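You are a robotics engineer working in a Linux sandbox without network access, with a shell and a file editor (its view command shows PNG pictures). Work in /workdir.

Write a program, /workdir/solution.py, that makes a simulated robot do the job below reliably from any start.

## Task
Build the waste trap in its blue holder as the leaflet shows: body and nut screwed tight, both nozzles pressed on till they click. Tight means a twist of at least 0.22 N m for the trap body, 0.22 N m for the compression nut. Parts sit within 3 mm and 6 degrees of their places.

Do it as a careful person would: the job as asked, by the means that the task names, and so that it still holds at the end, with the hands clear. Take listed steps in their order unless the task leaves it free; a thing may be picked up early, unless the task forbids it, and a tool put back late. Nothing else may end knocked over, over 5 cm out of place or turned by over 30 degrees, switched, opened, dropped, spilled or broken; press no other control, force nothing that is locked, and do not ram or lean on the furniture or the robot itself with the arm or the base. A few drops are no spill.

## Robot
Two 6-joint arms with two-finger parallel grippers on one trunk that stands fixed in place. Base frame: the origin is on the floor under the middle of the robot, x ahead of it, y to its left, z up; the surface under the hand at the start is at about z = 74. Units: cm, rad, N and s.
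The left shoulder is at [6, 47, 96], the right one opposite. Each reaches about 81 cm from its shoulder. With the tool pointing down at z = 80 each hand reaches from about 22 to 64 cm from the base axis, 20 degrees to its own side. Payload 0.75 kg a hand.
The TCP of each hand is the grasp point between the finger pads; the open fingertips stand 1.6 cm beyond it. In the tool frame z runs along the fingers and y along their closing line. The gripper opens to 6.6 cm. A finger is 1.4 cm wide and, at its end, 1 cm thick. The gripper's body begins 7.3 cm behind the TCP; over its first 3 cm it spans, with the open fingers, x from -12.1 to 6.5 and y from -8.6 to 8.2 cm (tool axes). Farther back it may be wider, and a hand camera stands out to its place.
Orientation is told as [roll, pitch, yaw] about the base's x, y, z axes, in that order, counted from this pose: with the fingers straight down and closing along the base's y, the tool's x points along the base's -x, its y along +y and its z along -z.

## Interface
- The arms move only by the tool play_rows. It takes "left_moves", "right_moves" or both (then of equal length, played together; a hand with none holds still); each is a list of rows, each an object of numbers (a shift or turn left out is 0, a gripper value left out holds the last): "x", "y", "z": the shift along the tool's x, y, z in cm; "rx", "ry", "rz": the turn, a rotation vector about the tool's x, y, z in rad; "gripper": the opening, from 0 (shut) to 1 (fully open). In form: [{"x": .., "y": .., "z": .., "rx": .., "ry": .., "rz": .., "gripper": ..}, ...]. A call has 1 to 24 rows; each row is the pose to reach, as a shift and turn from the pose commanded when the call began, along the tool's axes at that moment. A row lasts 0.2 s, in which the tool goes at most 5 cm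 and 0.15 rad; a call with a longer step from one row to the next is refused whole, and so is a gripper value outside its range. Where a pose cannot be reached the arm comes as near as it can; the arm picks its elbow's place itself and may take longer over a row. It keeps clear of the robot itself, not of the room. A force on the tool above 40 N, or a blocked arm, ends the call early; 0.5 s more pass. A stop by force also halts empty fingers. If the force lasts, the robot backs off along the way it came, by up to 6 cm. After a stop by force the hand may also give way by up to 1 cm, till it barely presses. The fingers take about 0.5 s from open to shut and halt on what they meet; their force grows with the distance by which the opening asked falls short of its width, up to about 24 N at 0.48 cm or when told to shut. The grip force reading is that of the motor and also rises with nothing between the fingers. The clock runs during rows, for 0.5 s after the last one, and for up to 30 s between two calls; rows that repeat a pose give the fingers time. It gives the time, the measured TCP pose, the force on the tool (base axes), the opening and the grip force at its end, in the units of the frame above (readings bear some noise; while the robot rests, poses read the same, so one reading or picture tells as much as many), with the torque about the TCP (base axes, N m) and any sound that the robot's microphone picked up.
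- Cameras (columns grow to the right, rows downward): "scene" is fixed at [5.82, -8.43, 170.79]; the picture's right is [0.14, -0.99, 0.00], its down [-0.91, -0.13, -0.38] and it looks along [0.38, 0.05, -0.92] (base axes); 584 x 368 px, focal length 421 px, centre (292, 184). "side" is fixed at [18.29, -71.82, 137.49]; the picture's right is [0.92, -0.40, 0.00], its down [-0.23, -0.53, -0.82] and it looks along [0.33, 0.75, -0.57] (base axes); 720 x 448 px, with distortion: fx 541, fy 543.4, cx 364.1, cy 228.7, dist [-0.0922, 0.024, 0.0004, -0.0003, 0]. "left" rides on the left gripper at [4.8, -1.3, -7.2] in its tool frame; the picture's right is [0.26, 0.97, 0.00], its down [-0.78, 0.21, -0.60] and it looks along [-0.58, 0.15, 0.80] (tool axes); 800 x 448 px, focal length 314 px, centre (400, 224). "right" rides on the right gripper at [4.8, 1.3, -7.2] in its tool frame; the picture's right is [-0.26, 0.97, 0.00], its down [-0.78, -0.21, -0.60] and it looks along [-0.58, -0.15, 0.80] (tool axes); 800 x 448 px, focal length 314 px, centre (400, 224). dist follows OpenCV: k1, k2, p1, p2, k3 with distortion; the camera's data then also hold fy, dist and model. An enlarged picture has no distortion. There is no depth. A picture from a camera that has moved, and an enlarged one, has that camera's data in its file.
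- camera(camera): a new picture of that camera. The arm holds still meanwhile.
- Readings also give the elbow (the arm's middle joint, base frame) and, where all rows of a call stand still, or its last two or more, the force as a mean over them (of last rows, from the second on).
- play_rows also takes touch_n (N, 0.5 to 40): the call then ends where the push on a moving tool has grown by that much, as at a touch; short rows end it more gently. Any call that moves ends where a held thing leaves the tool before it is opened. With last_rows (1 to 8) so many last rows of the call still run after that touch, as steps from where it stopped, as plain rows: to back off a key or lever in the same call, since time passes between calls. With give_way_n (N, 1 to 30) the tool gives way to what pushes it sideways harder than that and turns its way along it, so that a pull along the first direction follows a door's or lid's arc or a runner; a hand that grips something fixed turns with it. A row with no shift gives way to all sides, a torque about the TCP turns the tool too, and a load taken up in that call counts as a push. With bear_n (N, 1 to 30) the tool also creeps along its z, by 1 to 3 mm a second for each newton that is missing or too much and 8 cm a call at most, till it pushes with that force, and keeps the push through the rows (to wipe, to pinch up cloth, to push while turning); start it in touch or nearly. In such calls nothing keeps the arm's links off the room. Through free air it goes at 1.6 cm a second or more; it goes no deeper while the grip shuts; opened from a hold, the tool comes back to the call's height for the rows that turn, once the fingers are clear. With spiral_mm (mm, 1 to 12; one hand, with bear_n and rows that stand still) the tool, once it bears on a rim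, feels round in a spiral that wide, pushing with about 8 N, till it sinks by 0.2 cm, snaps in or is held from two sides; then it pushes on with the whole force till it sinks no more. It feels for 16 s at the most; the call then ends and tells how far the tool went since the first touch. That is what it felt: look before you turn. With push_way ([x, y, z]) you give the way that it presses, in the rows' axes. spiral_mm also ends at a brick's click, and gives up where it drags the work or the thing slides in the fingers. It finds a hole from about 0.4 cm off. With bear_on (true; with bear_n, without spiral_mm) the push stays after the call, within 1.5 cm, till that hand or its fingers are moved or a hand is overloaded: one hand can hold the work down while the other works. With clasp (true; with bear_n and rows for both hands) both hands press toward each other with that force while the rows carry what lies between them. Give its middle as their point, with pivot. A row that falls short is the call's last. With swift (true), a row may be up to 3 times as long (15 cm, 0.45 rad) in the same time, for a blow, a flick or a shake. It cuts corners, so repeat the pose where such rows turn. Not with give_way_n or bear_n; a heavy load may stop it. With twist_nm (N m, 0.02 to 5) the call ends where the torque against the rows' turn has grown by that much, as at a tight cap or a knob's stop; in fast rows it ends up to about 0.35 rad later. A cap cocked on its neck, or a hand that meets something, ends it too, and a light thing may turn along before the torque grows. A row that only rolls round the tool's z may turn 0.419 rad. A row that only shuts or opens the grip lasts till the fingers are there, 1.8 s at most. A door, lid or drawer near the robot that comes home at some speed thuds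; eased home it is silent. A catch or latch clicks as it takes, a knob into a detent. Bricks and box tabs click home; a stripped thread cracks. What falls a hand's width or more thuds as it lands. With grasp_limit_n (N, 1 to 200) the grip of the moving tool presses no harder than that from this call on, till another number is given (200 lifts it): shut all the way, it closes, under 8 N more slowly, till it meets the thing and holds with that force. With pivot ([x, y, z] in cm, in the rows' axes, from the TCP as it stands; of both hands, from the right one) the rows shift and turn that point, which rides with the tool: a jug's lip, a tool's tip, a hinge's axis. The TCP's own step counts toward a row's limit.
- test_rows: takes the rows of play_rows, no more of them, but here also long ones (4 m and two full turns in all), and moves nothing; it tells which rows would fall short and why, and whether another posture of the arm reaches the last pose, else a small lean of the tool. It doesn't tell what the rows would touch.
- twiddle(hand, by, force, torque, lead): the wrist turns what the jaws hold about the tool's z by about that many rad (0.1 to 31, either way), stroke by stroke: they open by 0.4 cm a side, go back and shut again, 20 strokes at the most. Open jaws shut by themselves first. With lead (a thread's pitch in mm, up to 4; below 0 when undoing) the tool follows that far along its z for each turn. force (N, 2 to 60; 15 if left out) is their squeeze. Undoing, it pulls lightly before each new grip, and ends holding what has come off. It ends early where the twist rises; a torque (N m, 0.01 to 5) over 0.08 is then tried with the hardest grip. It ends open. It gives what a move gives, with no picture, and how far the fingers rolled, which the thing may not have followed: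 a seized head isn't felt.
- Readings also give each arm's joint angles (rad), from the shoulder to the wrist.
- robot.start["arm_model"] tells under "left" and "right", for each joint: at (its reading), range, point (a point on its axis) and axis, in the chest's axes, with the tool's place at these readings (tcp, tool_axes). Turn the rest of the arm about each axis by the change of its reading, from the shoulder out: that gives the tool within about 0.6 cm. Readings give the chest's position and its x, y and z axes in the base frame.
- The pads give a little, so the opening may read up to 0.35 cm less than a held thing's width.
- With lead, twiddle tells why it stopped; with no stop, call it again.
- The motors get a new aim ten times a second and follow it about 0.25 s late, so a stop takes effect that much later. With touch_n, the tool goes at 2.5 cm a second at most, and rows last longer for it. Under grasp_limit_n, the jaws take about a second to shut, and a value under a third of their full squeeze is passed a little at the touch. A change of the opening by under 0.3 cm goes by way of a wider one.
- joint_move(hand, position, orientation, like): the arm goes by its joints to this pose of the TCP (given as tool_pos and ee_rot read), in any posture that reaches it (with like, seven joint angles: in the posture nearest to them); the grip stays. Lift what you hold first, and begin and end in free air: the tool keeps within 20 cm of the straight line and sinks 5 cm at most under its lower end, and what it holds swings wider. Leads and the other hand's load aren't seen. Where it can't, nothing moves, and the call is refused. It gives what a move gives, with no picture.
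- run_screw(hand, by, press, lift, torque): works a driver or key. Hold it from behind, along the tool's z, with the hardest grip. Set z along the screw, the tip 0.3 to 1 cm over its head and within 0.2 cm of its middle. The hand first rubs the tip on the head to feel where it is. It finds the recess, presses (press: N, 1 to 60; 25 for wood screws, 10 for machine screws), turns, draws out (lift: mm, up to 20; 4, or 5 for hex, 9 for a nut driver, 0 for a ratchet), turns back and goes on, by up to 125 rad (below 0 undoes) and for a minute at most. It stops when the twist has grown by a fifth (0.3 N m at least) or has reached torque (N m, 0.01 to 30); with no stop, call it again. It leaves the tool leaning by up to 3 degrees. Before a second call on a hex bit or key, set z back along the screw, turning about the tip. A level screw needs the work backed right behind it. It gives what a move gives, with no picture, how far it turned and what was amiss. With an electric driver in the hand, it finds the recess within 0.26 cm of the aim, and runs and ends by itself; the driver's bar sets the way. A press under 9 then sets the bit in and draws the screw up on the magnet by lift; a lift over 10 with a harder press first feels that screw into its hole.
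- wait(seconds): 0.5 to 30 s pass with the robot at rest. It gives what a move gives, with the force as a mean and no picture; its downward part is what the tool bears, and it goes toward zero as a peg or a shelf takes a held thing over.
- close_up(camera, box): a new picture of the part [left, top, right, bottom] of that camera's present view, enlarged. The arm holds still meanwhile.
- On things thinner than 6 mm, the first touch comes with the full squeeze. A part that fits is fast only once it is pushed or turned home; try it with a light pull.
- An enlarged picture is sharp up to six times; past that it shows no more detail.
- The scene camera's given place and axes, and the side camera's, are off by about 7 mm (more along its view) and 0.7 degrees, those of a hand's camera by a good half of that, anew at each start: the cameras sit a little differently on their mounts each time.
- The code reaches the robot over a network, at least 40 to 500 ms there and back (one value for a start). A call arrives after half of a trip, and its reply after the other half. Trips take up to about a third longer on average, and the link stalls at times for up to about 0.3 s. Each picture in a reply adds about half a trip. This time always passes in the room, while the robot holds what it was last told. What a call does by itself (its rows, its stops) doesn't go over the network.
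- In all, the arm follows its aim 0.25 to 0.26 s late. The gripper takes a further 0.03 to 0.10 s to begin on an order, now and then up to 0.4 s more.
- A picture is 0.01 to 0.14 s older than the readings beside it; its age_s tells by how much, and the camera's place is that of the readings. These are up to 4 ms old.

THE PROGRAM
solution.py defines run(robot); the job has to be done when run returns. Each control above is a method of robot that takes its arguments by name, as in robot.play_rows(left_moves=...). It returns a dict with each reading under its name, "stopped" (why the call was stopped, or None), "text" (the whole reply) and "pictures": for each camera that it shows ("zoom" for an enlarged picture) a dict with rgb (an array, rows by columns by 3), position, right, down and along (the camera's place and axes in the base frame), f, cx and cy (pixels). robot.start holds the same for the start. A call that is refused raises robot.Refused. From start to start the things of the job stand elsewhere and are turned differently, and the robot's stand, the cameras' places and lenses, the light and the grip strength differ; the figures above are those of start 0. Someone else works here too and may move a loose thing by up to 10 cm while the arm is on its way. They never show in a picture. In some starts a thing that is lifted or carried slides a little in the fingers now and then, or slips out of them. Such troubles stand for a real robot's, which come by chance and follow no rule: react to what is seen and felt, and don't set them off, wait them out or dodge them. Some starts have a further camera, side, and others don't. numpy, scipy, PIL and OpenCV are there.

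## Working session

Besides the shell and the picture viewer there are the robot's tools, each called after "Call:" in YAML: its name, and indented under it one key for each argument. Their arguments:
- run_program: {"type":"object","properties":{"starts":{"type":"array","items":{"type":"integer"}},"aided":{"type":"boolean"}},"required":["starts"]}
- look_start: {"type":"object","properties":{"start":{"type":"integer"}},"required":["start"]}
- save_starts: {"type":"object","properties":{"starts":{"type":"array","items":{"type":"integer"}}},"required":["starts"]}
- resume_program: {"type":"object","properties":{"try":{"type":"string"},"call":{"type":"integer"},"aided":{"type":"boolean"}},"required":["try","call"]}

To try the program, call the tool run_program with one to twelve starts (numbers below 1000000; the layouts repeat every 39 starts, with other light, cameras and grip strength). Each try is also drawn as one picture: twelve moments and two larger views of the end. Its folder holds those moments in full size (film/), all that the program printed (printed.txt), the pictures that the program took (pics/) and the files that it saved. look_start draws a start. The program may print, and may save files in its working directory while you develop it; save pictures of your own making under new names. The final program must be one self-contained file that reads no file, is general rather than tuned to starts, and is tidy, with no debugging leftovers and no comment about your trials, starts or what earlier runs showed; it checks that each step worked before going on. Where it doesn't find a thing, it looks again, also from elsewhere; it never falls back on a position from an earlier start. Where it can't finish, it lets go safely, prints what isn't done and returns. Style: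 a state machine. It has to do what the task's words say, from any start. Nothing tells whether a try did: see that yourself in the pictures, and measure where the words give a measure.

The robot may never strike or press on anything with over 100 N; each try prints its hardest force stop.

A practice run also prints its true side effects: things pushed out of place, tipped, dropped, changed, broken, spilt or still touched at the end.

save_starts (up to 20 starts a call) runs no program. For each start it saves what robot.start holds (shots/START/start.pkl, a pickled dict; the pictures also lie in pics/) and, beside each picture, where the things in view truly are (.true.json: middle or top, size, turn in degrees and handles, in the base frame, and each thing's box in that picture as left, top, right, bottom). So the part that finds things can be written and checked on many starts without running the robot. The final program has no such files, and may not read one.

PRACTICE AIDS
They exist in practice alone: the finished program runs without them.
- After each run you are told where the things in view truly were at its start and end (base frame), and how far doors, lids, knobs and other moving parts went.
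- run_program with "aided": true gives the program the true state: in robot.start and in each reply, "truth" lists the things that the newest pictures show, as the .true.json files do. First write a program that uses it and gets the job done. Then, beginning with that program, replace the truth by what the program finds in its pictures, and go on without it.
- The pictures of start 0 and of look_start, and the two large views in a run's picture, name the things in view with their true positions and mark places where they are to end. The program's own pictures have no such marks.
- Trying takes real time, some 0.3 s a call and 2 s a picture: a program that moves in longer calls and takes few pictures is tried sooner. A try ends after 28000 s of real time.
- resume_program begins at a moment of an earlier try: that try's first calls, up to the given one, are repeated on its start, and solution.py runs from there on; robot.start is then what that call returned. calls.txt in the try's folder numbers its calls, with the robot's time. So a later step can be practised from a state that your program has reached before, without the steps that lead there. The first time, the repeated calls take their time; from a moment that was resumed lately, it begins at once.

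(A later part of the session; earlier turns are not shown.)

```bash
cd /workdir/dev; cat p7_arm.py p8_room.py
```

```text
# ---------------------------------------------------------------- one arm with its hand and camera

OPEN = 6.6
# Half the dead band that friction gives each joint: the command must lead the joint by this much.
DEAD_BAND = np.array([0.002, 0.0135, 0.007, 0.003, 0.003, 0.002])
# How far the readings may be off: the six joints, the shoulder's place, and the hand on the wrist.
FAULT_SPREAD = np.array([0.008, 0.012, 0.012, 0.035, 0.035, 0.06, 0.4, 0.4, 0.4, 0.1, 0.1, 0.25, 0.005, 0.005, 0.02])
LOCAL_SPREAD = np.array([0.08, 0.08, 0.08, 0.004, 0.004, 0.004])


class Arm:
    """Moves one hand by true poses. Its pictures teach it how these differ from its readings."""

    def __init__(self, robot, side):
        self.robot, self.side = robot, side
        self.held, self.held_width, self.clicked, self.failed_grips = None, 0.0, False, []
        self.linkage = Linkage(robot.start["arm_model"][side], np.array(robot.start["chest position"]))
        self.faults, self.fault_spread, self.local_fault = np.zeros(15), np.diag(FAULT_SPREAD ** 2), np.zeros(6)
        self.tool, self.lead, self.gains = Frame(np.eye(4)), np.zeros(6), np.ones(3)
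        self.fingers = [Frame(np.eye(4), self.tool, solid) for solid in FINGERS.values()]
        self.q = np.delete(robot.start[side + "_joint angles"], 2)
        self.fitted_at = self.q
        self.read(robot.start)
        self.mount = inverse(self.linkage.tool(self.q)) @ camera_pose(robot.start["pictures"][side])
        self.camera = Frame(self.mount, self.tool)
        self.home = self.joints(pose((24, np.sign(self.linkage.shoulder[1]) * 45, 106), DOWN))

    def model(self, q, faults):
        return shifted(self.linkage.tool(q + faults[:6]), faults[6:9]) @ untwist(faults[9:])

    def true(self, q):
        """The pose that the tool truly has when the joints read q."""
        return self.model(q, self.faults) @ untwist(self.local_fault)

    def joints(self, T):
        """The joint readings that put the tool truly at T, or None beyond reach."""
        T = T @ inverse(untwist(self.faults[9:]) @ untwist(self.local_fault))
        q = self.linkage.solve(shifted(T, -self.faults[6:9]))
        return None if q is None else q - self.faults[:6]

    def note(self, reading):
        q = self.linkage.solve(reading)
        if q is not None:
            self.local_fault *= np.exp(-np.abs(q - self.q).max() / 0.4)
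            self.q = q
        self.tool.local = self.true(self.q)

    def read(self, reply):
        value = {key[len(self.side) + 1:]: item for key, item in reply.items() if key.startswith(self.side + "_")}
        self.note(pose(value["tool_pos"], Rotation.from_euler("xyz", value["ee_rot"]).as_matrix() @ DOWN))
        self.opening, self.reply = value["opening"], reply
        self.force, self.moment = np.array(value.get("mean force", value["force"])), np.array(value["moment"])
        for sign, finger in zip(FINGERS, self.fingers):
            finger.local = pose((0, sign * self.opening / 2, 0))

    def view(self):
        """A new picture from the hand's camera."""
        picture, before = self.robot.camera(camera=self.side)["pictures"][self.side], self.q
        self.note(camera_pose(picture) @ inverse(self.mount))
        self.lead = self.lead - (self.q - before)
        return View(picture, self.camera, self.gains)

    def find_fingers(self, view):
        """Learns from the open fingers in a view how the camera truly sits on the hand."""
        self.camera.believe([0.3, 0.3, 0.4, 0.004, 0.004, 0.004])
        align(view, self.fingers, self.fingers, self.camera)
        fit([view], self.fingers, self.fingers, (8, 4, 2), [self.camera])
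        self.camera.believe(None)

    def fault_slopes(self):
        here = inverse(self.model(self.q, self.faults))
        return np.column_stack([twist(here @ self.model(self.q, self.faults + step)) / 1e-4
                                for step in 1e-4 * np.eye(15)])

    def doubt(self):
        """Lets a fit move the tool as far as its true pose is still unknown."""
        slopes = self.fault_slopes()
        self.tool.local = self.model(self.q, self.faults)
        self.tool.believe(slopes @ self.fault_spread @ slopes.T + np.diag(LOCAL_SPREAD ** 2))
        self.tool.local = self.true(self.q)

    def learn(self):
        """Takes the fitted pose of the tool into the estimate of the readings' faults."""
        gain = self.fault_spread @ self.fault_slopes().T @ np.linalg.inv(self.tool.spread)
        self.faults = self.faults + gain @ self.tool.drift()
        self.fault_spread = self.fault_spread + 0.7 * gain @ (self.tool.fitted_spread - self.tool.spread) @ gain.T
        self.local_fault, self.fitted_at = twist(inverse(self.model(self.q, self.faults)) @ self.tool.T), self.q

    def play(self, path, opening=None, touching=False, **options):
        """Follows joint readings row by row, with the command ahead of each joint by its dead band.

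        In free air the command then falls back, so that the joints rest. In touch it stays as a push."""
        last, lead, wanted, commands = self.q, self.lead, np.clip(self.lead, -DEAD_BAND, DEAD_BAND), []
        for q in path:
            moving = np.abs(q - last) > 0.0015
            wanted, last = np.where(moving, np.sign(q - last) * DEAD_BAND, wanted), np.where(moving, q, last)
            lead = wanted if len(path) < 4 else lead + np.clip(wanted - lead, -0.008, 0.008)
            commands.append(q + lead)
        if path and not touching:
            commands += [commands[-1], commands[-1], path[-1]]
        before, through = self.q, self.command(commands, opening, **options)
        if not touching:
            self.lead = np.where(np.abs(self.q - before) > 0.002, 0.6, 0.0) * self.lead
            if not through:
                raise Trouble(f"the {self.side} hand was stopped on its way")
        return through

    def command(self, commands, opening=None, **options):
        """Sends joint commands as they are, and tells whether they all ran."""
        for first in range(0, len(commands), 24):
            origin, part = inverse(self.linkage.tool(self.q + self.lead)), commands[first:first + 24]
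            grip = {} if opening is None else {"gripper": min(opening / OPEN, 1.0)}
            rows = [dict(zip(("x", "y", "z", "rx", "ry", "rz"), twist(origin @ self.linkage.tool(q)).tolist()), **grip)
                    for q in part]
            self.send("play_rows", **{self.side + "_moves": rows}, **options)
            if self.reply["stopped"]:
                return False
            self.lead = part[-1] - self.q
        return True

    def send(self, control, **arguments):
        self.read(getattr(self.robot, control)(**arguments))
        self.lead = np.zeros(6)
        self.clicked = self.clicked or any(sound in self.reply["text"] for sound in ("click", "snap"))
        if self.held and self.opening < 0.5 * self.held_width:
            raise Trouble(f"the {self.held.name} has left the fingers")

    @property
    def torque(self):
        """The torque of the last joint."""
        return abs(self.moment @ self.linkage.tool(self.q)[:3, 2])

    def stay(self, opening=None, rows=1, **options):
        """Holds the command as it is, and moves only the fingers."""
        aim, row = self.q + self.lead, {"x": 0.0} if opening is None else {"gripper": min(opening / OPEN, 1.0)}
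        self.send("play_rows", **{self.side + "_moves": [row] * rows}, **options)
        self.lead = aim - self.q

    def line(self, T, pace):
        """Joint readings along the straight way to a true pose, as far as the arm reaches."""
        start, turn = self.tool.T, rot_log(self.tool.T[:3, :3].T @ T[:3, :3])
        shift, path = T[:3, 3] - start[:3, 3], []
        count = int(max(np.linalg.norm(shift) / pace, np.linalg.norm(turn) / min(0.06 * pace, 0.1))) + 1
        for share in np.arange(1, count + 1) / count:
            q = self.joints(pose(start[:3, 3] + share * shift, start[:3, :3] @ rot_exp(share * turn)))
            if q is None or not self.linkage.allows(q) or np.abs(q - (path[-1] if path else self.q)).max() > 1:
                break
            path.append(q)
        return path

    def move(self, T, pace=1.5, **options):
        return self.play(self.line(T, pace), **options)

    def sweep(self, q, pace=3.8):
        """Goes to joint readings q by the direct way of the joints, starting and ending gently."""
        shares = np.linspace(0, 1, 41)
        poses = [self.linkage.tool(self.q + share * (q - self.q)) for share in shares]
        steps = np.array([twist(inverse(a) @ b) for a, b in zip(poses, poses[1:])])
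        rows = np.maximum(np.linalg.norm(steps[:, :3], axis=1) / pace, np.linalg.norm(steps[:, 3:], axis=1) / 0.115)
        count = int(rows.sum()) + 4
        speed = np.minimum(np.minimum(np.arange(count) + 1, count - np.arange(count)) / 3, 1)
        shares = np.interp(np.cumsum(speed) / speed.sum() * rows.sum(), np.r_[0, np.cumsum(rows)], shares)
        return self.play([self.q + share * (q - self.q) for share in shares])

    def miss(self, T, point):
        """How far a point of the tool is from where the pose T would put it."""
        return carry(self.tool.T, point) - carry(T, point)

    def settle(self, T, point=(0, 0, 0), across=0.05, height=0.15, tries=6):
        """Corrects small errors of a point of the tool, at last by the light wrist joints alone."""
        for _ in range(tries):
            miss, turn = self.miss(T, point), rot_log(self.tool.T[:3, :3] @ T[:3, :3].T)
            if abs(miss[2]) > height or np.linalg.norm(miss[:2]) > 0.3 or np.linalg.norm(turn) > 0.025:
                self.move(T)
            elif np.linalg.norm(miss[:2]) > across:
                self.play([self.q + self.wrist_turn(-miss[:2], point)])
            else:
                return True
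        return False

    def wrist_turn(self, shift, point):
        """The turn of the wrist that shifts a point of the tool sideways by that much."""
        turns = np.eye(6)[3:5]
        slopes = np.column_stack([self.miss(self.true(self.q - 0.001 * turn), point)[:2] / 0.001 for turn in turns])
        return np.linalg.solve(slopes.T @ slopes + 4 * np.eye(2), slopes.T @ shift) @ turns


# ---------------------------------------------------------------- what is known of the room

PARTS = ("pipe", "body", "bottom", "nut", "nozzle", "nozzle", "catcher", "seal", "cone", "washer", "valve", "valve")
# Stretches of the table, counted from the holder, on which things are looked for.
STRETCH = {"board": ((11, -6), (23, 6)), "leaflet": ((24, -20), (40, 20))}
BENCH = ((-14, -40), (29, 40))
FOUND = 0.3


class Room:
    """The things on the bench, as the scene camera and the hands' cameras have shown them."""

    def __init__(self, robot, arms):
        self.robot, self.arms, self.things, self.holder = robot, arms, [], None
        self.scene, self.gains = Frame(camera_pose(robot.start["pictures"]["scene"])), np.ones(3)

    def named(self, name):
        return [thing for thing in self.things if thing.name == name]

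    def without(self, *left_out):
        return [thing for thing in self.things if thing not in left_out]

    def loose(self, name=None):
        """The things, of that name or of any, that are neither fixed nor built in."""
        return [thing for thing in self.things
                if name in (None, thing.name) and not thing.built and thing.name not in ("holder", "mat")]

    def spare(self):
        """The parts that aren't built in yet."""
        return [thing for thing in self.loose() if thing.name in PARTS]

    def obstacles(self, *left_out):
        """What a hand must keep clear of, with the work of others on both sides of the mat."""
        return self.without(*left_out, *self.named("mat")) + [Thing("neighbours", self.holder.T)]

    def in_sight(self):
        """Everything that a picture may show."""
        return self.things + [finger for arm in self.arms for finger in arm.fingers]

    def stretch(self, name):
        return self.holder.T[:2, 3] + np.array(STRETCH.get(name, BENCH))

    def overview(self):
        """A sharp view of the bench from the scene camera. The first one begins with finding the holder."""
        whole = self.robot.camera(camera="scene")["pictures"]["scene"]
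        if self.holder is None:
            self.gains = mat_gains(whole, self.scene, spread_points((33, -14), (55, 18), 0.7))
            merit, holder = find(View(whole, self.scene, self.gains), "holder", (20, -30), (65, 30), [])
            if merit < FOUND:
                raise Trouble("the holder doesn't show")
            self.holder, self.things = holder, [holder, Thing("mat", np.eye(4), holder)]
        view = View(whole, self.scene)
        pixels = view.project(spread_points(*self.stretch("bench"), 2.0))
        pixels, size = pixels[view.holds(pixels, 0)], view.size / 3
        low, span = pixels.min(axis=0), np.ptp(pixels, axis=0)
        corners = itertools.product(*(np.linspace(a, a + max(b - c, 0), int(b / c) + 1)
                                      for a, b, c in zip(low, span, size)))
        boxes = [np.r_[corner, corner + size].tolist() for corner in np.minimum(list(corners), view.size - size)
                 if ((pixels > corner) & (pixels < corner + size)).all(axis=1).sum() > 8]
        tiles = [self.robot.close_up(camera="scene", box=box)["pictures"]["zoom"] for box in boxes]
        view = View(mosaic(whole, tiles), self.scene, self.gains)
        view.expose(self.things)
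        return view

    def search(self, view, name, stretch=None):
        """Adds the thing of that name to the room if the view shows it."""
        stretch = self.stretch(name) if stretch is None else stretch
        merit, thing = find(view, name, *stretch, self.things)
        if merit < 0.45 and name in ("pipe", "body", "bottom"):
            again = find(view, name, *stretch, self.without(*self.named("leaflet")), 14)
            merit, thing = max((merit, thing), again, key=lambda result: result[0])
        if merit < (FOUND if name in PARTS else 0.15):
            return None
        self.things.append(thing)
        return thing

    def missing(self):
        wanted = ("board", "leaflet") + PARTS
        return [name for i, name in enumerate(wanted) if len(self.named(name)) <= wanted[:i].count(name)]

    def register(self, arm, view, shown):
        """Searches for the hand's pose in a view, again and again till the things bear one out. Gives its merit."""
        room, best = self.in_sight(), (-1.0, None)
        for seed in range(6):
            arm.doubt()
            spread = arm.tool.spread
            arm.tool.spread = spread * (1 + seed) ** 1.5
            align(view, shown, room, arm.tool, seed)
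            fit([view], shown, room, frames=[arm.tool])
            merit = np.mean(sorted(agreement(view, thing, room) for thing in shown)[-4:])
            best = max(best, (merit, arm.tool.T), key=lambda result: result[0])
            if merit > 0.3:
                break
        arm.tool.local, arm.tool.spread = best[1], spread
        return best[0]

    def calibrate(self, overview):
        """Ties the scene camera, both hands and all things together. The hands must face the bench."""
        shown = self.without(*self.named("mat"))
        for thing in shown:
            thing.doubt(3.0, *((0.01, 0.001) if thing.name in FURNITURE else (0.05, 0.02)), 0.1)
        self.scene.believe([0.7] * 3 + [0.012] * 3)
        fit([overview], shown, self.things, (5, 3))
        views = [overview]
        for arm in self.arms:
            picture = self.robot.camera(camera=arm.side)["pictures"][arm.side]
            mat = carry(self.holder.T, spread_points((-11, -23), (20, 23), 0.8) - TABLE * UP)
            arm.gains = mat_gains(picture, arm.camera, mat, shown + arm.fingers)
            views.append(View(picture, arm.camera, arm.gains))
            arm.find_fingers(views[-1])
            if self.register(arm, views[-1], shown) < 0.25:
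                raise Trouble(f"the {arm.side} hand's picture doesn't match the bench")
            views[-1].expose(self.in_sight())
        fit(views, shown, self.in_sight(), (6, 4, 3))
        for arm in self.arms:
            arm.learn()
        self.scene.believe(None)
        self.holder.believe(None)
        return views

    def revise(self, view):
        """Looks in a view for the loose things that it doesn't bear out, and for those that are missing."""
        for thing in self.loose():
            if agreement(view, thing, self.in_sight()) < 0.15:
                self.things.remove(thing)
                if not self.search(view, thing.name):
                    self.things.append(thing)
        for name in self.missing():
            self.search(view, name)

    def look(self, arm, *loosened):
        """Takes a picture from a hand, and fits that hand and the things in view to it.

        The loosened things keep the doubt that they were given; the others hardly move."""
        view = arm.view()
        view.expose(self.in_sight())
        eye = view.camera.T
        shown = [thing for thing in self.without(*self.named("mat"))
                 if 0 < (thing.middle - eye[:3, 3]) @ eye[:3, 2] < 45]
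        for thing in self.without(*loosened):
            thing.trust()
        arm.doubt()
        if np.abs(arm.q - arm.fitted_at).max() > 0.25:
            align(view, [thing for thing in shown if thing is not arm.held], self.in_sight(), arm.tool)
        fit([view], shown, self.in_sight())
        arm.learn()
        return view

    def pin(self, view, thing):
        """Tries four times the doubt on a thing just fitted to a view, and gives the better agreement."""
        room = self.in_sight()
        near = agreement(view, thing, room), 0.05, thing.local
        thing.spread = 16 * thing.spread
        starts, results = guesses(view, [thing], room, thing), [near]
        align(view, [thing], room, thing)
        for thing.local in [thing.local] + starts:
            fit([view], [thing], room, (6, 4, 3), [thing])
            drift = thing.drift()
            results.append((agreement(view, thing, room), -0.003 * drift @ np.linalg.solve(thing.spread, drift), thing.local))
        merit, _, thing.local = max(results, key=lambda result: result[0] + result[1])
        if DBG: print([(round(r[0],2),round(r[1],2)) for r in results])
        return merit
```

```bash
cd /workdir/dev; cat p5_find.py
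```

```text
# ---------------------------------------------------------------- finding things in pictures

# The turn after which a thing looks the same again; round things have none.
PERIOD = {"holder": np.pi, "board": 2 * np.pi, "leaflet": 2 * np.pi, "bottom": np.pi / 3, "body": 2 * np.pi,
          "pipe": np.pi}
FURNITURE = ("holder", "board", "leaflet")
RINGS = ("seal", "cone", "washer")
FALLEN = 0.64


class Thing(Frame):
    """One thing of the job: loose on the table, riding in a hand, or built in."""

    def __init__(self, name, local, parent=None):
        super().__init__(local, parent, SHAPES[name])
        self.name, self.paint, self.built, self.sure = name, self.solid.pieces[0].paint, False, False

    @property
    def middle(self):
        return carry(self.T, self.solid.middle)

    def loosen(self, frame, deviations):
        """Sets how far a fit may shift and turn the thing, along and about the axes of that frame."""
        carried = adjoint(inverse(self.T) @ frame) * deviations
        carried[5] *= 1.0 if self.name in PERIOD else 0.02
        self.believe(carried @ carried.T)

    def doubt(self, across, height, tilt, turn):
        """Loosens the thing about the point on which it rests."""
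        T = self.T
        if lean(T) > 0.1:
            height, tilt = max(height, min(across / 3, 0.3)), max(tilt, turn)
        foot = np.r_[carry(T, self.solid.middle * UP)[:2], carry(T, self.solid.corners)[:, 2].min()]
        self.loosen(pose(foot), [across, across, height, tilt, tilt, turn])

    def trust(self):
        """Leaves a fit little freedom with a loose thing, less with a built one, and none with the rest."""
        if self.built:
            self.doubt(0.03, 0.01, 0.003, 0.01)
        elif self.name == "holder" or self.parent:
            self.believe(None)
        else:
            self.doubt(0.1, 0.01, 0.002, 0.01)


def attitudes(name):
    """The orientations in which a thing may rest, each with a handicap for being unusual."""
    if name in FURNITURE:
        turns = np.arange(-0.24, 0.25, 0.06)
        return [(rot_z(a + b), 0.03 * b) for a in turns for b in ((0, np.pi) if name == "board" else (0,))]
    upright = [rot_z(a) for a in np.arange(0, PERIOD.get(name, 0.1), np.pi / 12)]
    tilts = [] if name in RINGS else [0.9, np.pi / 2] if name == "pipe" else [np.pi / 2]
    sides = (0, np.pi) if name == "body" else (0,)
    fallen = [rot_z(a) @ rot_x(tilt) @ rot_z(side) for tilt in tilts for side in sides
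              for a in np.arange(20) * np.pi / 10]
    inverted = [R @ rot_x(np.pi) for R in upright if name in ("bottom", "body", "cone", "nut", "washer")]
    return [(R, 0.0) for R in upright] + [(R, 0.08) for R in fallen] + [(R, 0.15) for R in inverted]


def support_height(points, room):
    """The height of the table, or of the board or holder on it, under each point."""
    heights = np.full(len(points), TABLE)
    for thing in room:
        if thing.name in ("holder", "board"):
            local = carry(inverse(thing.T), points)
            for piece in (piece for piece in thing.solid.pieces if isinstance(piece, Block)):
                low, high = piece.corners.min(axis=0), piece.corners.max(axis=0)
                over = ((local[:, :2] > low[:2]) & (local[:, :2] < high[:2])).all(axis=1)
                heights[over] = np.maximum(heights[over], TABLE + high[2])
    return heights


def dropped(name, T, room=()):
    """The pose T moved up or down till the thing rests on what is under it."""
    points = carry(T, SHAPES[name].corners)
    return shifted(T, UP * (support_height(points, room) - points[:, 2]).max())


def cover(view, things):
    """The pixels that the things hide."""
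    hidden = np.zeros(view.size[::-1], np.uint8)
    for thing in things:
        for piece in thing.solid.pieces:
            pixels = view.project(carry(thing.T, piece.corners)).clip(-1e4, 1e4)
            cv2.fillConvexPoly(hidden, cv2.convexHull(pixels.round().astype(np.int32)), 1)
    return hidden


def spots(view, image, solid, low, high):
    """Places over a stretch of the table where the image shows a blot of the solid's size, best first."""
    blur = 0.35 * np.prod(np.ptp(solid.corners, axis=0)[:2]) ** 0.5
    step, margin = blur / 5, 3 * blur
    x, y = np.meshgrid(*(np.arange(a - margin, b + margin, step) for a, b in zip(low, high)))
    grid = np.stack([x, y, np.full(x.shape, TABLE + solid.middle[2])], axis=-1)
    pixels = view.project(grid)
    seen = lookup(image, pixels)[..., 0] * view.holds(pixels, 0)
    blot = cv2.GaussianBlur(seen, (0, 0), 5) - 0.7 * cv2.GaussianBlur(seen, (0, 0), 12)
    peak = (blot == ndimage.maximum_filter(blot, 11)) & (blot > 0.02)
    peak &= ((grid[..., :2] > low) & (grid[..., :2] < high)).all(axis=-1)
    return grid[peak][np.argsort(-blot[peak])]


def grain(image, floor):
    """The direction of an image's edges as a doubled angle, of full length where they are clear."""
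    dx, dy = (cv2.Sobel(np.float32(image), -1, *way, scale=0.25).reshape(*image.shape[:2], -1)
              for way in ((1, 0), (0, 1)))
    power = (dx * dx + dy * dy).sum(axis=2) + floor ** 2
    return (dx * dx - dy * dy).sum(axis=2) / power, 2 * (dx * dy).sum(axis=2) / power


def matches(view, image, name, spot):
    """Scores the thing's silhouette in each attitude near a spot: (score, handicap, pose), best first."""
    solid, eye = SHAPES[name], view.camera.T[:3, 3]
    step = np.clip(solid.radius / 20, 0.1, 0.5)
    half, slack = int(solid.radius / step) + 4, int(0.7 * solid.radius / step) + 2
    grid = np.mgrid[-half - slack:half + slack + 1, -half - slack:half + slack + 1].transpose(1, 2, 0)
    grid = spot + step * grid @ swing(UP, spot - eye).T[:2]
    pixels = view.project(grid)
    seen, edges = lookup(image, pixels)[..., 0] * view.holds(pixels, 0), grain(lookup(view.rgb, pixels), 25)
    rays, found = unit(grid[slack:-slack, slack:-slack] - eye).reshape(-1, 3), []
    for R, handicap in attitudes(name):
        T = pose(spot - R @ solid.middle, R)
        inside = np.uint8(cast([(solid, T)], eye, rays)[3] == 0).reshape(2 * half + 1, -1)
        around, rim = cv2.dilate(inside, np.ones((7, 7), np.uint8)) - inside, grain(inside, 0.3)
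        kernels = [inside / inside.sum() - around / around.sum(), *(rim / np.hypot(*rim).sum())]
        score = sum(cv2.matchTemplate(layer, np.float32(kernel), cv2.TM_CCORR)
                    for layer, kernel in zip([seen, *edges], kernels)) / 2
        row, column = np.unravel_index(score.argmax(), score.shape)
        ray = grid[row + half, column + half] - eye
        place = eye + ray * (carry(dropped(name, T), solid.middle)[2] - eye[2]) / ray[2]
        found.append((score.max() - handicap, handicap, pose(place - R @ solid.middle, R)))
    return sorted(found, key=lambda match: -match[0])


def agreement(view, thing, room):
    """From 0 to 1: how much of the thing's outline the view bears out."""
    if not len(outline := Outline(view, thing, room, 4.0)):
        return 0.0
    outline.search(3)
    return outline.misfit(2.5)[1].sum() / (len(outline) + 3)


def hexagon_turn(view, bottom, room):
    """By how much the trap bottom must be turned for the edges of its shaded hexagon to lie on those seen."""
    start, turns, scores = bottom.local, np.radians(np.arange(-30, 30, 2)), []
    for turn in turns:
        bottom.local = start @ pose(R=rot_z(turn))
        outline = Outline(view, bottom, room, 2.0)
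        low = np.flatnonzero(outline.points[:, 2] < 1.9)
        if len(low) < 10:
            break
        line = outline.pixels[low, None] + np.arange(-2, 2.1, 0.5)[:, None] * outline.across[low, None]
        light = lookup(view.shade, line)[..., 0]
        scores.append(np.sqrt(np.abs(light[:, 4:] - light[:, :-4]).max(axis=1)).mean())
    bottom.local = start
    return turns[np.argmax(scores)] if len(scores) == len(turns) else 0.0


def seat(view, name, T, room):
    """A thing fitted to the view from a rough pose, resting on what lies under it."""
    ray = carry(T, SHAPES[name].middle) - view.camera.T[:3, 3]
    if name not in FURNITURE:
        T = shifted(T, ray * (dropped(name, T, room)[2, 3] - T[2, 3]) / ray[2])
    thing = Thing(name, T)
    thing.doubt(2.0, *((0.01, 0.001) if name in FURNITURE else (0.2, 0.02)), 0.15)
    widest = max(0.12 * thing.solid.radius * view.f / np.linalg.norm(ray), 5)
    fit([view], [thing], room + [thing], np.geomspace(widest, 2, 3 if widest < 8 else 5), [thing])
    return thing


def find(view, name, low, high, room, places=6):
    """The likeliest thing of that name over a stretch of the table, and its merit from 0 to 1."""
    solid, best = SHAPES[name], (0.0, None)
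    paint = solid.pieces[0].paint
    image = view.map(paint) * (1 - cover(view, [thing for thing in room if thing.paint == paint]))
    middle = np.array([*np.add(low, high) / 2, TABLE + solid.middle[2]])
    for spot in [middle] if name in ("board", "leaflet") else spots(view, image, solid, low, high)[:places]:
        tried = []
        for score, handicap, T in matches(view, image, name, spot):
            if len(tried) == 3 or score < max(best[0] - 0.2, 0.1):
                break
            if not any(T[:3, 2] @ R[:, 2] > 0.8 and (name != "board" or T[:3, 0] @ R[:, 0] > 0) for R in tried):
                tried.append(T[:3, :3])
                thing = seat(view, name, T, room)
                merit = (score + agreement(view, thing, room + [thing]) - handicap) / 2
                best = max(best, (merit, thing), key=lambda result: result[0])
        if best[0] > 0.62:
            break
    return best


def mosaic(whole, tiles):
    """A picture enlarged, with sharp tiles laid into it at its own brightness."""
    zoom = round(tiles[0]["f"] / whole["f"])
    rgb = cv2.resize(np.float32(whole["rgb"]), None, fx=zoom, fy=zoom, interpolation=cv2.INTER_LINEAR)
    joined = dict(whole, rgb=rgb, **{key: zoom * whole[key] for key in ("f", "cx", "cy")})
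    for tile in tiles:
        k = joined["f"] / tile["f"]
        onto = np.array([[k, 0, joined["cx"] - 0.5 - k * (tile["cx"] - 0.5)],
                         [0, k, joined["cy"] - 0.5 - k * (tile["cy"] - 0.5)]])
        laid = cv2.warpAffine(np.float32(tile["rgb"]), onto, rgb.shape[1::-1], borderValue=(-1e6,) * 3)
        there = laid[..., 0] >= 0
        rgb[there] = laid[there] * np.median((rgb[there] + 1) / (laid[there] + 1))
    return joined


def mat_gains(picture, camera, points, hiders=()):
    """The gains that give the brown mat its usual colour in a picture, from points that mostly lie on it."""
    view = View(picture, camera)
    pixels = view.project(points)
    hidden = cv2.dilate(cover(view, hiders), np.ones((15, 15), np.uint8))
    colours = lookup(view.rgb, pixels[view.holds(pixels) & (lookup(hidden, pixels)[:, 0] == 0)])
    shade = shades(colours) / [0.15, 0.015, 0.01]
    alike = (((shade[:, None] - shade) ** 2).sum(axis=2) < 1) & (colours.mean(axis=1) > 55)
    return MAT_COLOUR / colours[alike[alike.sum(axis=1).argmax()]].mean(axis=0)


def spread_points(low, high, gap):
    return np.array([(x, y, TABLE) for x in np.arange(low[0], high[0], gap)
                     for y in np.arange(low[1], high[1], gap)])
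```

```bash
cd /workdir/dev; cat p9_plan.py
```

```text
# ---------------------------------------------------------------- keeping clear, and choosing grasps

def lattice(x, y, z, gap):
    return np.array(list(itertools.product(*(np.linspace(a, b, int((b - a) / gap) + 2) for a, b in (x, y, z)))))


def finger_points():
    depths = np.r_[np.arange(1.6, -1, -0.4), np.arange(-1.5, -7.4, -0.8)]
    known = [-7.3, -4, -3, 0, 1.6]
    return np.array([(x, y, z) for z in depths
                     for x in np.linspace(np.interp(z, known, [-3.4, -2.3, -1.9, -0.8, -0.7]),
                                          np.interp(z, known, [3.3, 3.0, 1.8, 1.2, 0.9]), 3)
                     for y in np.interp(z, known, [0.7, 0.5, 0.4, 0, 0]) + np.array([0, np.interp(z, known, [1.8, 1.8, 1.8, 1.2, 1.0])])])


FINGER_POINTS = finger_points()
BODY_POINTS = np.vstack([lattice((-3.3, 2.6), (-8.6, 8.6), (-10.4, -7.2), 2.0),
                         lattice((-4, 3.5), (-4, 4), (-20, -10), 3.0),
                         lattice((-12.2, -3), (-2.8, 2.8), (-14, -7.3), 2.5),
                         lattice((2.5, 6.6), (-2.8, 2.8), (-11, -6.8), 2.0)])


def hand_points(opening):
    """Points all over the gripper in the tool frame, and the room that each needs beyond the fingertips'."""
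    finger = FINGER_POINTS + [0, opening / 2, 0]
    points = np.vstack([finger, finger * [1, -1, 1], BODY_POINTS])
    return points, np.clip(-0.1 * points[:, 2], 0, 0.8)


def clearance(points, needs, things, enough):
    """How far the points keep from the things beyond their needs, up to enough."""
    least = enough
    for thing in things:
        local = carry(inverse(thing.T), points)
        for piece, (middle, radius) in zip(thing.solid.pieces, thing.solid.balls):
            near = ((local - middle) ** 2).sum(axis=1) < (radius + needs + enough) ** 2
            if near.any():
                least = min(least, (piece.distance(local[near]) - needs[near]).min())
    return least


def arm_clearance(arm, q, things, enough):
    """How far the whole arm and its load keep from the things and the table at joint readings q."""
    T, (elbow, wrist, _) = arm.true(q), arm.linkage.chain(q)
    points, needs = hand_points(arm.opening)
    load = carry(arm.held.local, arm.held.solid.corners) if arm.held else np.zeros((0, 3))
    points = np.vstack([carry(T, points), carry(T, load), np.linspace(elbow, wrist, 8)])
    needs = np.r_[needs, np.zeros(len(load)), np.full(8, 4.5)]
    return min(clearance(points, needs, things, enough), (points[:, 2] - needs).min() - TABLE)


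def route(arm, goal, things):
    """Joint readings to sweep through to reach goal, or None. The room kept grows away from both ends."""
    def raised(q, height):
        T = arm.true(q)
        inward = unit((arm.linkage.shoulder - T[:3, 3]) * [1, 1, 0])
        options = (arm.joints(shifted(T, height * (UP + pull * inward))) for pull in (0, 0.4, 0.8))
        return next((via for via in options if via is not None and arm.linkage.allows(via)), q)

    def clear(q, growth):
        here = arm.true(q)[:2, 3]
        wanted = min(2.5, *(room + growth * np.linalg.norm(here - end) for end, room in ends))
        return arm_clearance(arm, q, things, 3.0) >= wanted

    ends = [(arm.true(q)[:2, 3], arm_clearance(arm, q, things, 3.0) - 0.3) for q in (arm.q, goal)]
    for growth in (0.3, 0.05, 0.0):
        for up, down in sorted(itertools.product((0, 4, 9, 15, 22), repeat=2), key=sum):
            stops = [raised(arm.q, up)] * (up > 0) + [raised(goal, down)] * (down > 0) + [goal]
            if all(clear(q, growth) for a, b in zip([arm.q] + stops, stops)
                   for q in np.linspace(a, b, int(np.abs(b - a).max() / 0.05) + 2)[1:]):
                return stops
    return None


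# For each part: its width where it is gripped, how high above its foot the fingertips end, and the usual pitch.
GRIPS = {"bottom": (5.64, 2.5, 0.2), "catcher": (1.3, 3.95, 0.1), "seal": (5.76, -0.25, 0.1), "body": (4.4, 6.1, 0.0),
         "cone": (4.29, 0.2, 0.1), "nut": (5.28, 0.5, 0.0), "pipe": (4.2, 9.9, 0.0), "valve": (1.2, 1.7, 0.2),
         "nozzle": (2.08, 1.6, 0.1), "washer": (3.98, 0.4, 0.1)}
# The width and the height at which a part is gripped from the side of its foot.
FOOT_GRIPS = {"bottom": (5.64, 3.0), "catcher": (3.94, 1.0), "body": (5.8, 0.8), "cone": (4.29, 0.6),
              "nut": (5.28, 0.9), "pipe": (3.2, 2.0), "valve": (1.6, 0.7), "nozzle": (3.24, 0.6), "washer": (3.98, 0.9)}
PINCH, CAMERA = np.array([0.1, 0.0, 1.0]), np.array([4.8, 0.0, -7.2])
TURNS = np.arange(24) * np.pi / 12
# Scores of transfers: below AWKWARD other ways are weighed, and each detour costs DETOUR.
AWKWARD, HOPELESS, DETOUR = -1.8, -6.0, 0.7


class Hold:
    """A grip on a part: the tool's pose in the part's frame, pitched away from the part's axis.

    The fingers stop short of the usual depth by back, and open wider than the part by play.
    At a seat it costs more if the hand lies flat, or if its camera can't see the part's foot."""

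    def __init__(self, name, yaw, pitch, back=0.0, play=1.6):
        self.name, self.yaw, self.pitch = name, yaw, pitch
        self.width, tips, usual = GRIPS[name]
        height = tips + 0.6 * np.cos(pitch) + 0.7 * abs(np.sin(pitch))
        if abs(pitch) > 1.7:
            self.width, height = FOOT_GRIPS.get(name, (self.width, height))
        R = hand_axes(yaw, pitch)
        self.T = pose(height * UP - R @ (PINCH + back * UP), R)
        self.cost = min(abs(pitch - usual), 0.8) + back + 0.4 * (1.6 - play)
        foot = inverse(self.T)[:3, 3] - CAMERA
        self.seat_cost = 3 * max(0.2 + np.arctan2(foot[0], foot[2]), 0) + max(abs(pitch) - 0.8, 0)
        self.wide, self.loose = min(self.width + play, OPEN), min(self.width + 0.8, OPEN)

    def variants(self, step):
        return [Hold(self.name, self.yaw + 2 * step * i, self.pitch + step * j, back, play)
                for i in (-1, 0, 1) for j in (-1, 0, 1) for back in (0, 0.3) for play in (1.6, 0.7)]


def sides(thing):
    """The yaws of the grips that close level on a thing as it rests."""
    up = thing.T[2, :3]
    return TURNS if up[2] > 0.8 else TURNS[::2] if up[2] < -0.8 else np.arctan2(up[1], up[0]) + np.array([0, np.pi])


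def holds(thing):
    if lean(thing.T) < FALLEN:
        return [Hold(thing.name, yaw, pitch) for yaw in TURNS for pitch in (-0.2, 0, 0.1, 0.2, 0.35, 0.5, 0.7, 0.9)]
    return [Hold(thing.name, yaw, sign * pitch, back) for yaw in sides(thing) for sign in (1, -1)
            for pitch in np.arange(0.05, 2.7, 0.1) if abs(pitch - lean(thing.T)) < 1.1 for back in (0, 0.35)]


def away(T):
    """The direction in which a hand leaves the pose T: between upward and backward."""
    return unit(UP - T[:3, 2])


def ease(arm, T, opening, things, rise):
    """From 0 down: how comfortably the hand comes to the pose T from where the shift rise puts it."""
    if T[2, 2] > -0.3 or abs(T[2, 1]) > 0.5:
        return -np.inf
    joints = []
    for shift in (0, rise, 2.5 * UP):
        joints.append(q := arm.joints(shifted(T, shift)))
        if q is None or not arm.linkage.allows(q, 0.04) or np.abs(q - joints[0]).max() > 0.8:
            return -np.inf
    points, needs = hand_points(opening)
    points = carry(T, points)
    if (over := (points[:, 2] - needs).min() - TABLE) < -0.4:
        return -np.inf
    swept = np.vstack([points + share * rise for share in (0, 0.4, 1)])
    room = min(clearance(swept, np.tile(needs, 3), things, 0.6), over + 0.45)
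    strain = np.mean([max(0.8 - q[2], 0) + max(0.5 - q[4], 0) + 0.03 * q[5] ** 2 + 0.1 * q[3] ** 2 for q in joints])
    return 2 * (room - 0.6) + 6 * min(room - 0.1, 0) + 15 * min(over + 0.02, 0) - strain


def pick_ease(arm, thing, hold, others):
    T = thing.T @ hold.T
    shunned = sum(np.exp(-np.sum((T - failed) ** 2)) for failed in arm.failed_grips)
    return ease(arm, T, hold.wide, others, 5 * away(T)) - hold.cost - shunned


def resting(name, point, R):
    """The pose of a part that rests on the table in the attitude R, with its middle over a point."""
    return dropped(name, pose(point - R @ (SHAPES[name].middle * UP), R))


def gap(thing, others):
    """How far a thing keeps from the others, up to 5 cm."""
    points = carry(thing.T, thing.solid.corners)
    return clearance(points, np.zeros(len(points)), others, 5.0)


class Transfer:
    """A way to take a thing to a goal pose with one hand. As a detour, it ends on the table."""

    def __init__(self, score, thing=None, arm=None, hold=None, goal=None, detour=False):
        self.score, self.thing, self.arm, self.hold, self.goal, self.detour = score, thing, arm, hold, goal, detour


def best_of(ways):
    return max(ways, key=lambda way: way.score, default=Transfer(-np.inf))


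class Planner:
    """Finds how to take one thing somewhere, among the others."""

    def __init__(self, arms, holder, thing, others, picks=None):
        self.arms, self.holder, self.thing, self.others = arms, holder, thing, others
        self.picks = picks or self.rated((arm, hold) for hold in holds(thing) for arm in arms)
        for step in (0.065, 0.03):
            if picks is None and self.picks[0][0] < -1.0:
                finer = self.rated((arm, other) for _, arm, hold in self.picks[:6] for other in hold.variants(step))
                self.picks = sorted(self.picks + finer, key=lambda pick: -pick[0])

    def rated(self, grips):
        """The grips as (score, arm, hold), best first."""
        picks = [(pick_ease(arm, self.thing, hold, self.others), arm, hold) for arm, hold in grips]
        return sorted(picks, key=lambda pick: -pick[0])

    def direct(self, goals, detour=False):
        """The easiest transfer to one of the (cost, pose) goals."""
        best, known = Transfer(-np.inf), {}
        for score, arm, hold in self.picks:
            score -= 0 if detour else hold.seat_cost
            for cost, goal in goals:
                if score - cost > max(best.score, HOPELESS):
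                    key = arm, ((goal @ hold.T).round(2) + 0.0).tobytes()
                    if key not in known:
                        known[key] = ease(arm, goal @ hold.T, hold.loose, self.others, 4 * UP)
                    if score - cost + known[key] > max(best.score, HOPELESS):
                        best = Transfer(score - cost + known[key], self.thing, arm, hold, goal, detour)
        return best

    def spots(self, R, shoulder, shunned, count):
        """A few free (cost, point) places for the thing in the attitude R, handy for that shoulder."""
        rated, spots = [], []
        for point in carry(self.holder.T, spread_points((-9, -24), (12, 25), 2.0) - TABLE * UP):
            placed = Thing(self.thing.name, resting(self.thing.name, point, R))
            edge = carry(placed.T, placed.solid.corners)[:, 0].min() - self.holder.T[0, 3] + 13
            if (room := min(gap(placed, self.others), 2 * edge)) > 1.0:
                crowding = sum(max(17 - np.linalg.norm((point - place)[:2]), 0) for place in shunned)
                stretch = max(abs(np.linalg.norm((point - shoulder)[:2]) - 44) - 6, 0)
                rated.append((0.15 * max(4 - room, 0) + 0.15 * crowding + 0.04 * stretch, point))
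        for cost, point in sorted(rated, key=lambda spot: spot[0]):
            if len(spots) < count and all(np.linalg.norm(point - other) > 9 for _, other in spots):
                spots.append((cost, point))
        return spots

    def stagings(self, shoulder, *shunned):
        """Transfers to free spots, best first.

        A fallen thing is stood up, if need be a little askew to right itself, or laid down head first."""
        name, fallen, options = self.thing.name, lean(self.thing.T) > FALLEN, []
        shunned = (*shunned, self.holder.T[:3, 3])
        tilts = [(tilt, swing(self.thing.T[2, :3] * [1, 1, 0] * tilt + UP, UP))
                 for tilt in ((0, 0.12, 0.25) if fallen and name != "pipe" else (0,))]
        for cost, point in self.spots(np.eye(3), shoulder, shunned, 5):
            goals = [(cost + 2 * tilt, resting(name, point, rot_z(turn) @ R)) for tilt, R in tilts for turn in TURNS]
            options.append([(cost, T) for cost, T in goals if gap(Thing(name, T), self.others) > 1.0])
        for arm, turn in itertools.product(self.arms if fallen else (), (0, -0.6, 0.6)):
            R = rot_z(arm.linkage.bearing(self.holder.T[:3, 3]) + turn) @ rot_y(-np.pi / 2)
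            options += [[(cost, resting(name, point, R @ rot_z(-yaw))) for yaw in sides(self.thing)]
                        for cost, point in self.spots(R @ rot_z(-sides(self.thing)[0]), arm.linkage.shoulder, shunned, 2)]
        return sorted((way for goals in options if (way := self.direct(goals, True)).arm), key=lambda way: -way.score)

    def plan(self, goals, shoulder, detours=2):
        """The first transfer on the easiest way to one of the goals, scored by the hardest on that way."""
        best = self.direct(goals)
        if best.score < AWKWARD and detours and self.picks[0][0] - DETOUR > best.score:
            for way in self.stagings(shoulder)[:6]:
                if way.score - DETOUR > best.score + 0.3:
                    staged = Thing(self.thing.name, settled(self.thing.name, way.goal))
                    onward = Planner(self.arms, self.holder, staged, self.others).plan(goals, shoulder, detours - 1)
                    way.score = min(way.score, onward.score) - DETOUR
                    best = best_of([best, way])
        return best


def settled(name, T):
    """The pose in which a part comes to rest when it is let go on the table at T."""
    return resting(name, carry(T, SHAPES[name].middle * UP), rot_z(heading(T))) if lean(T) < FALLEN else T
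```

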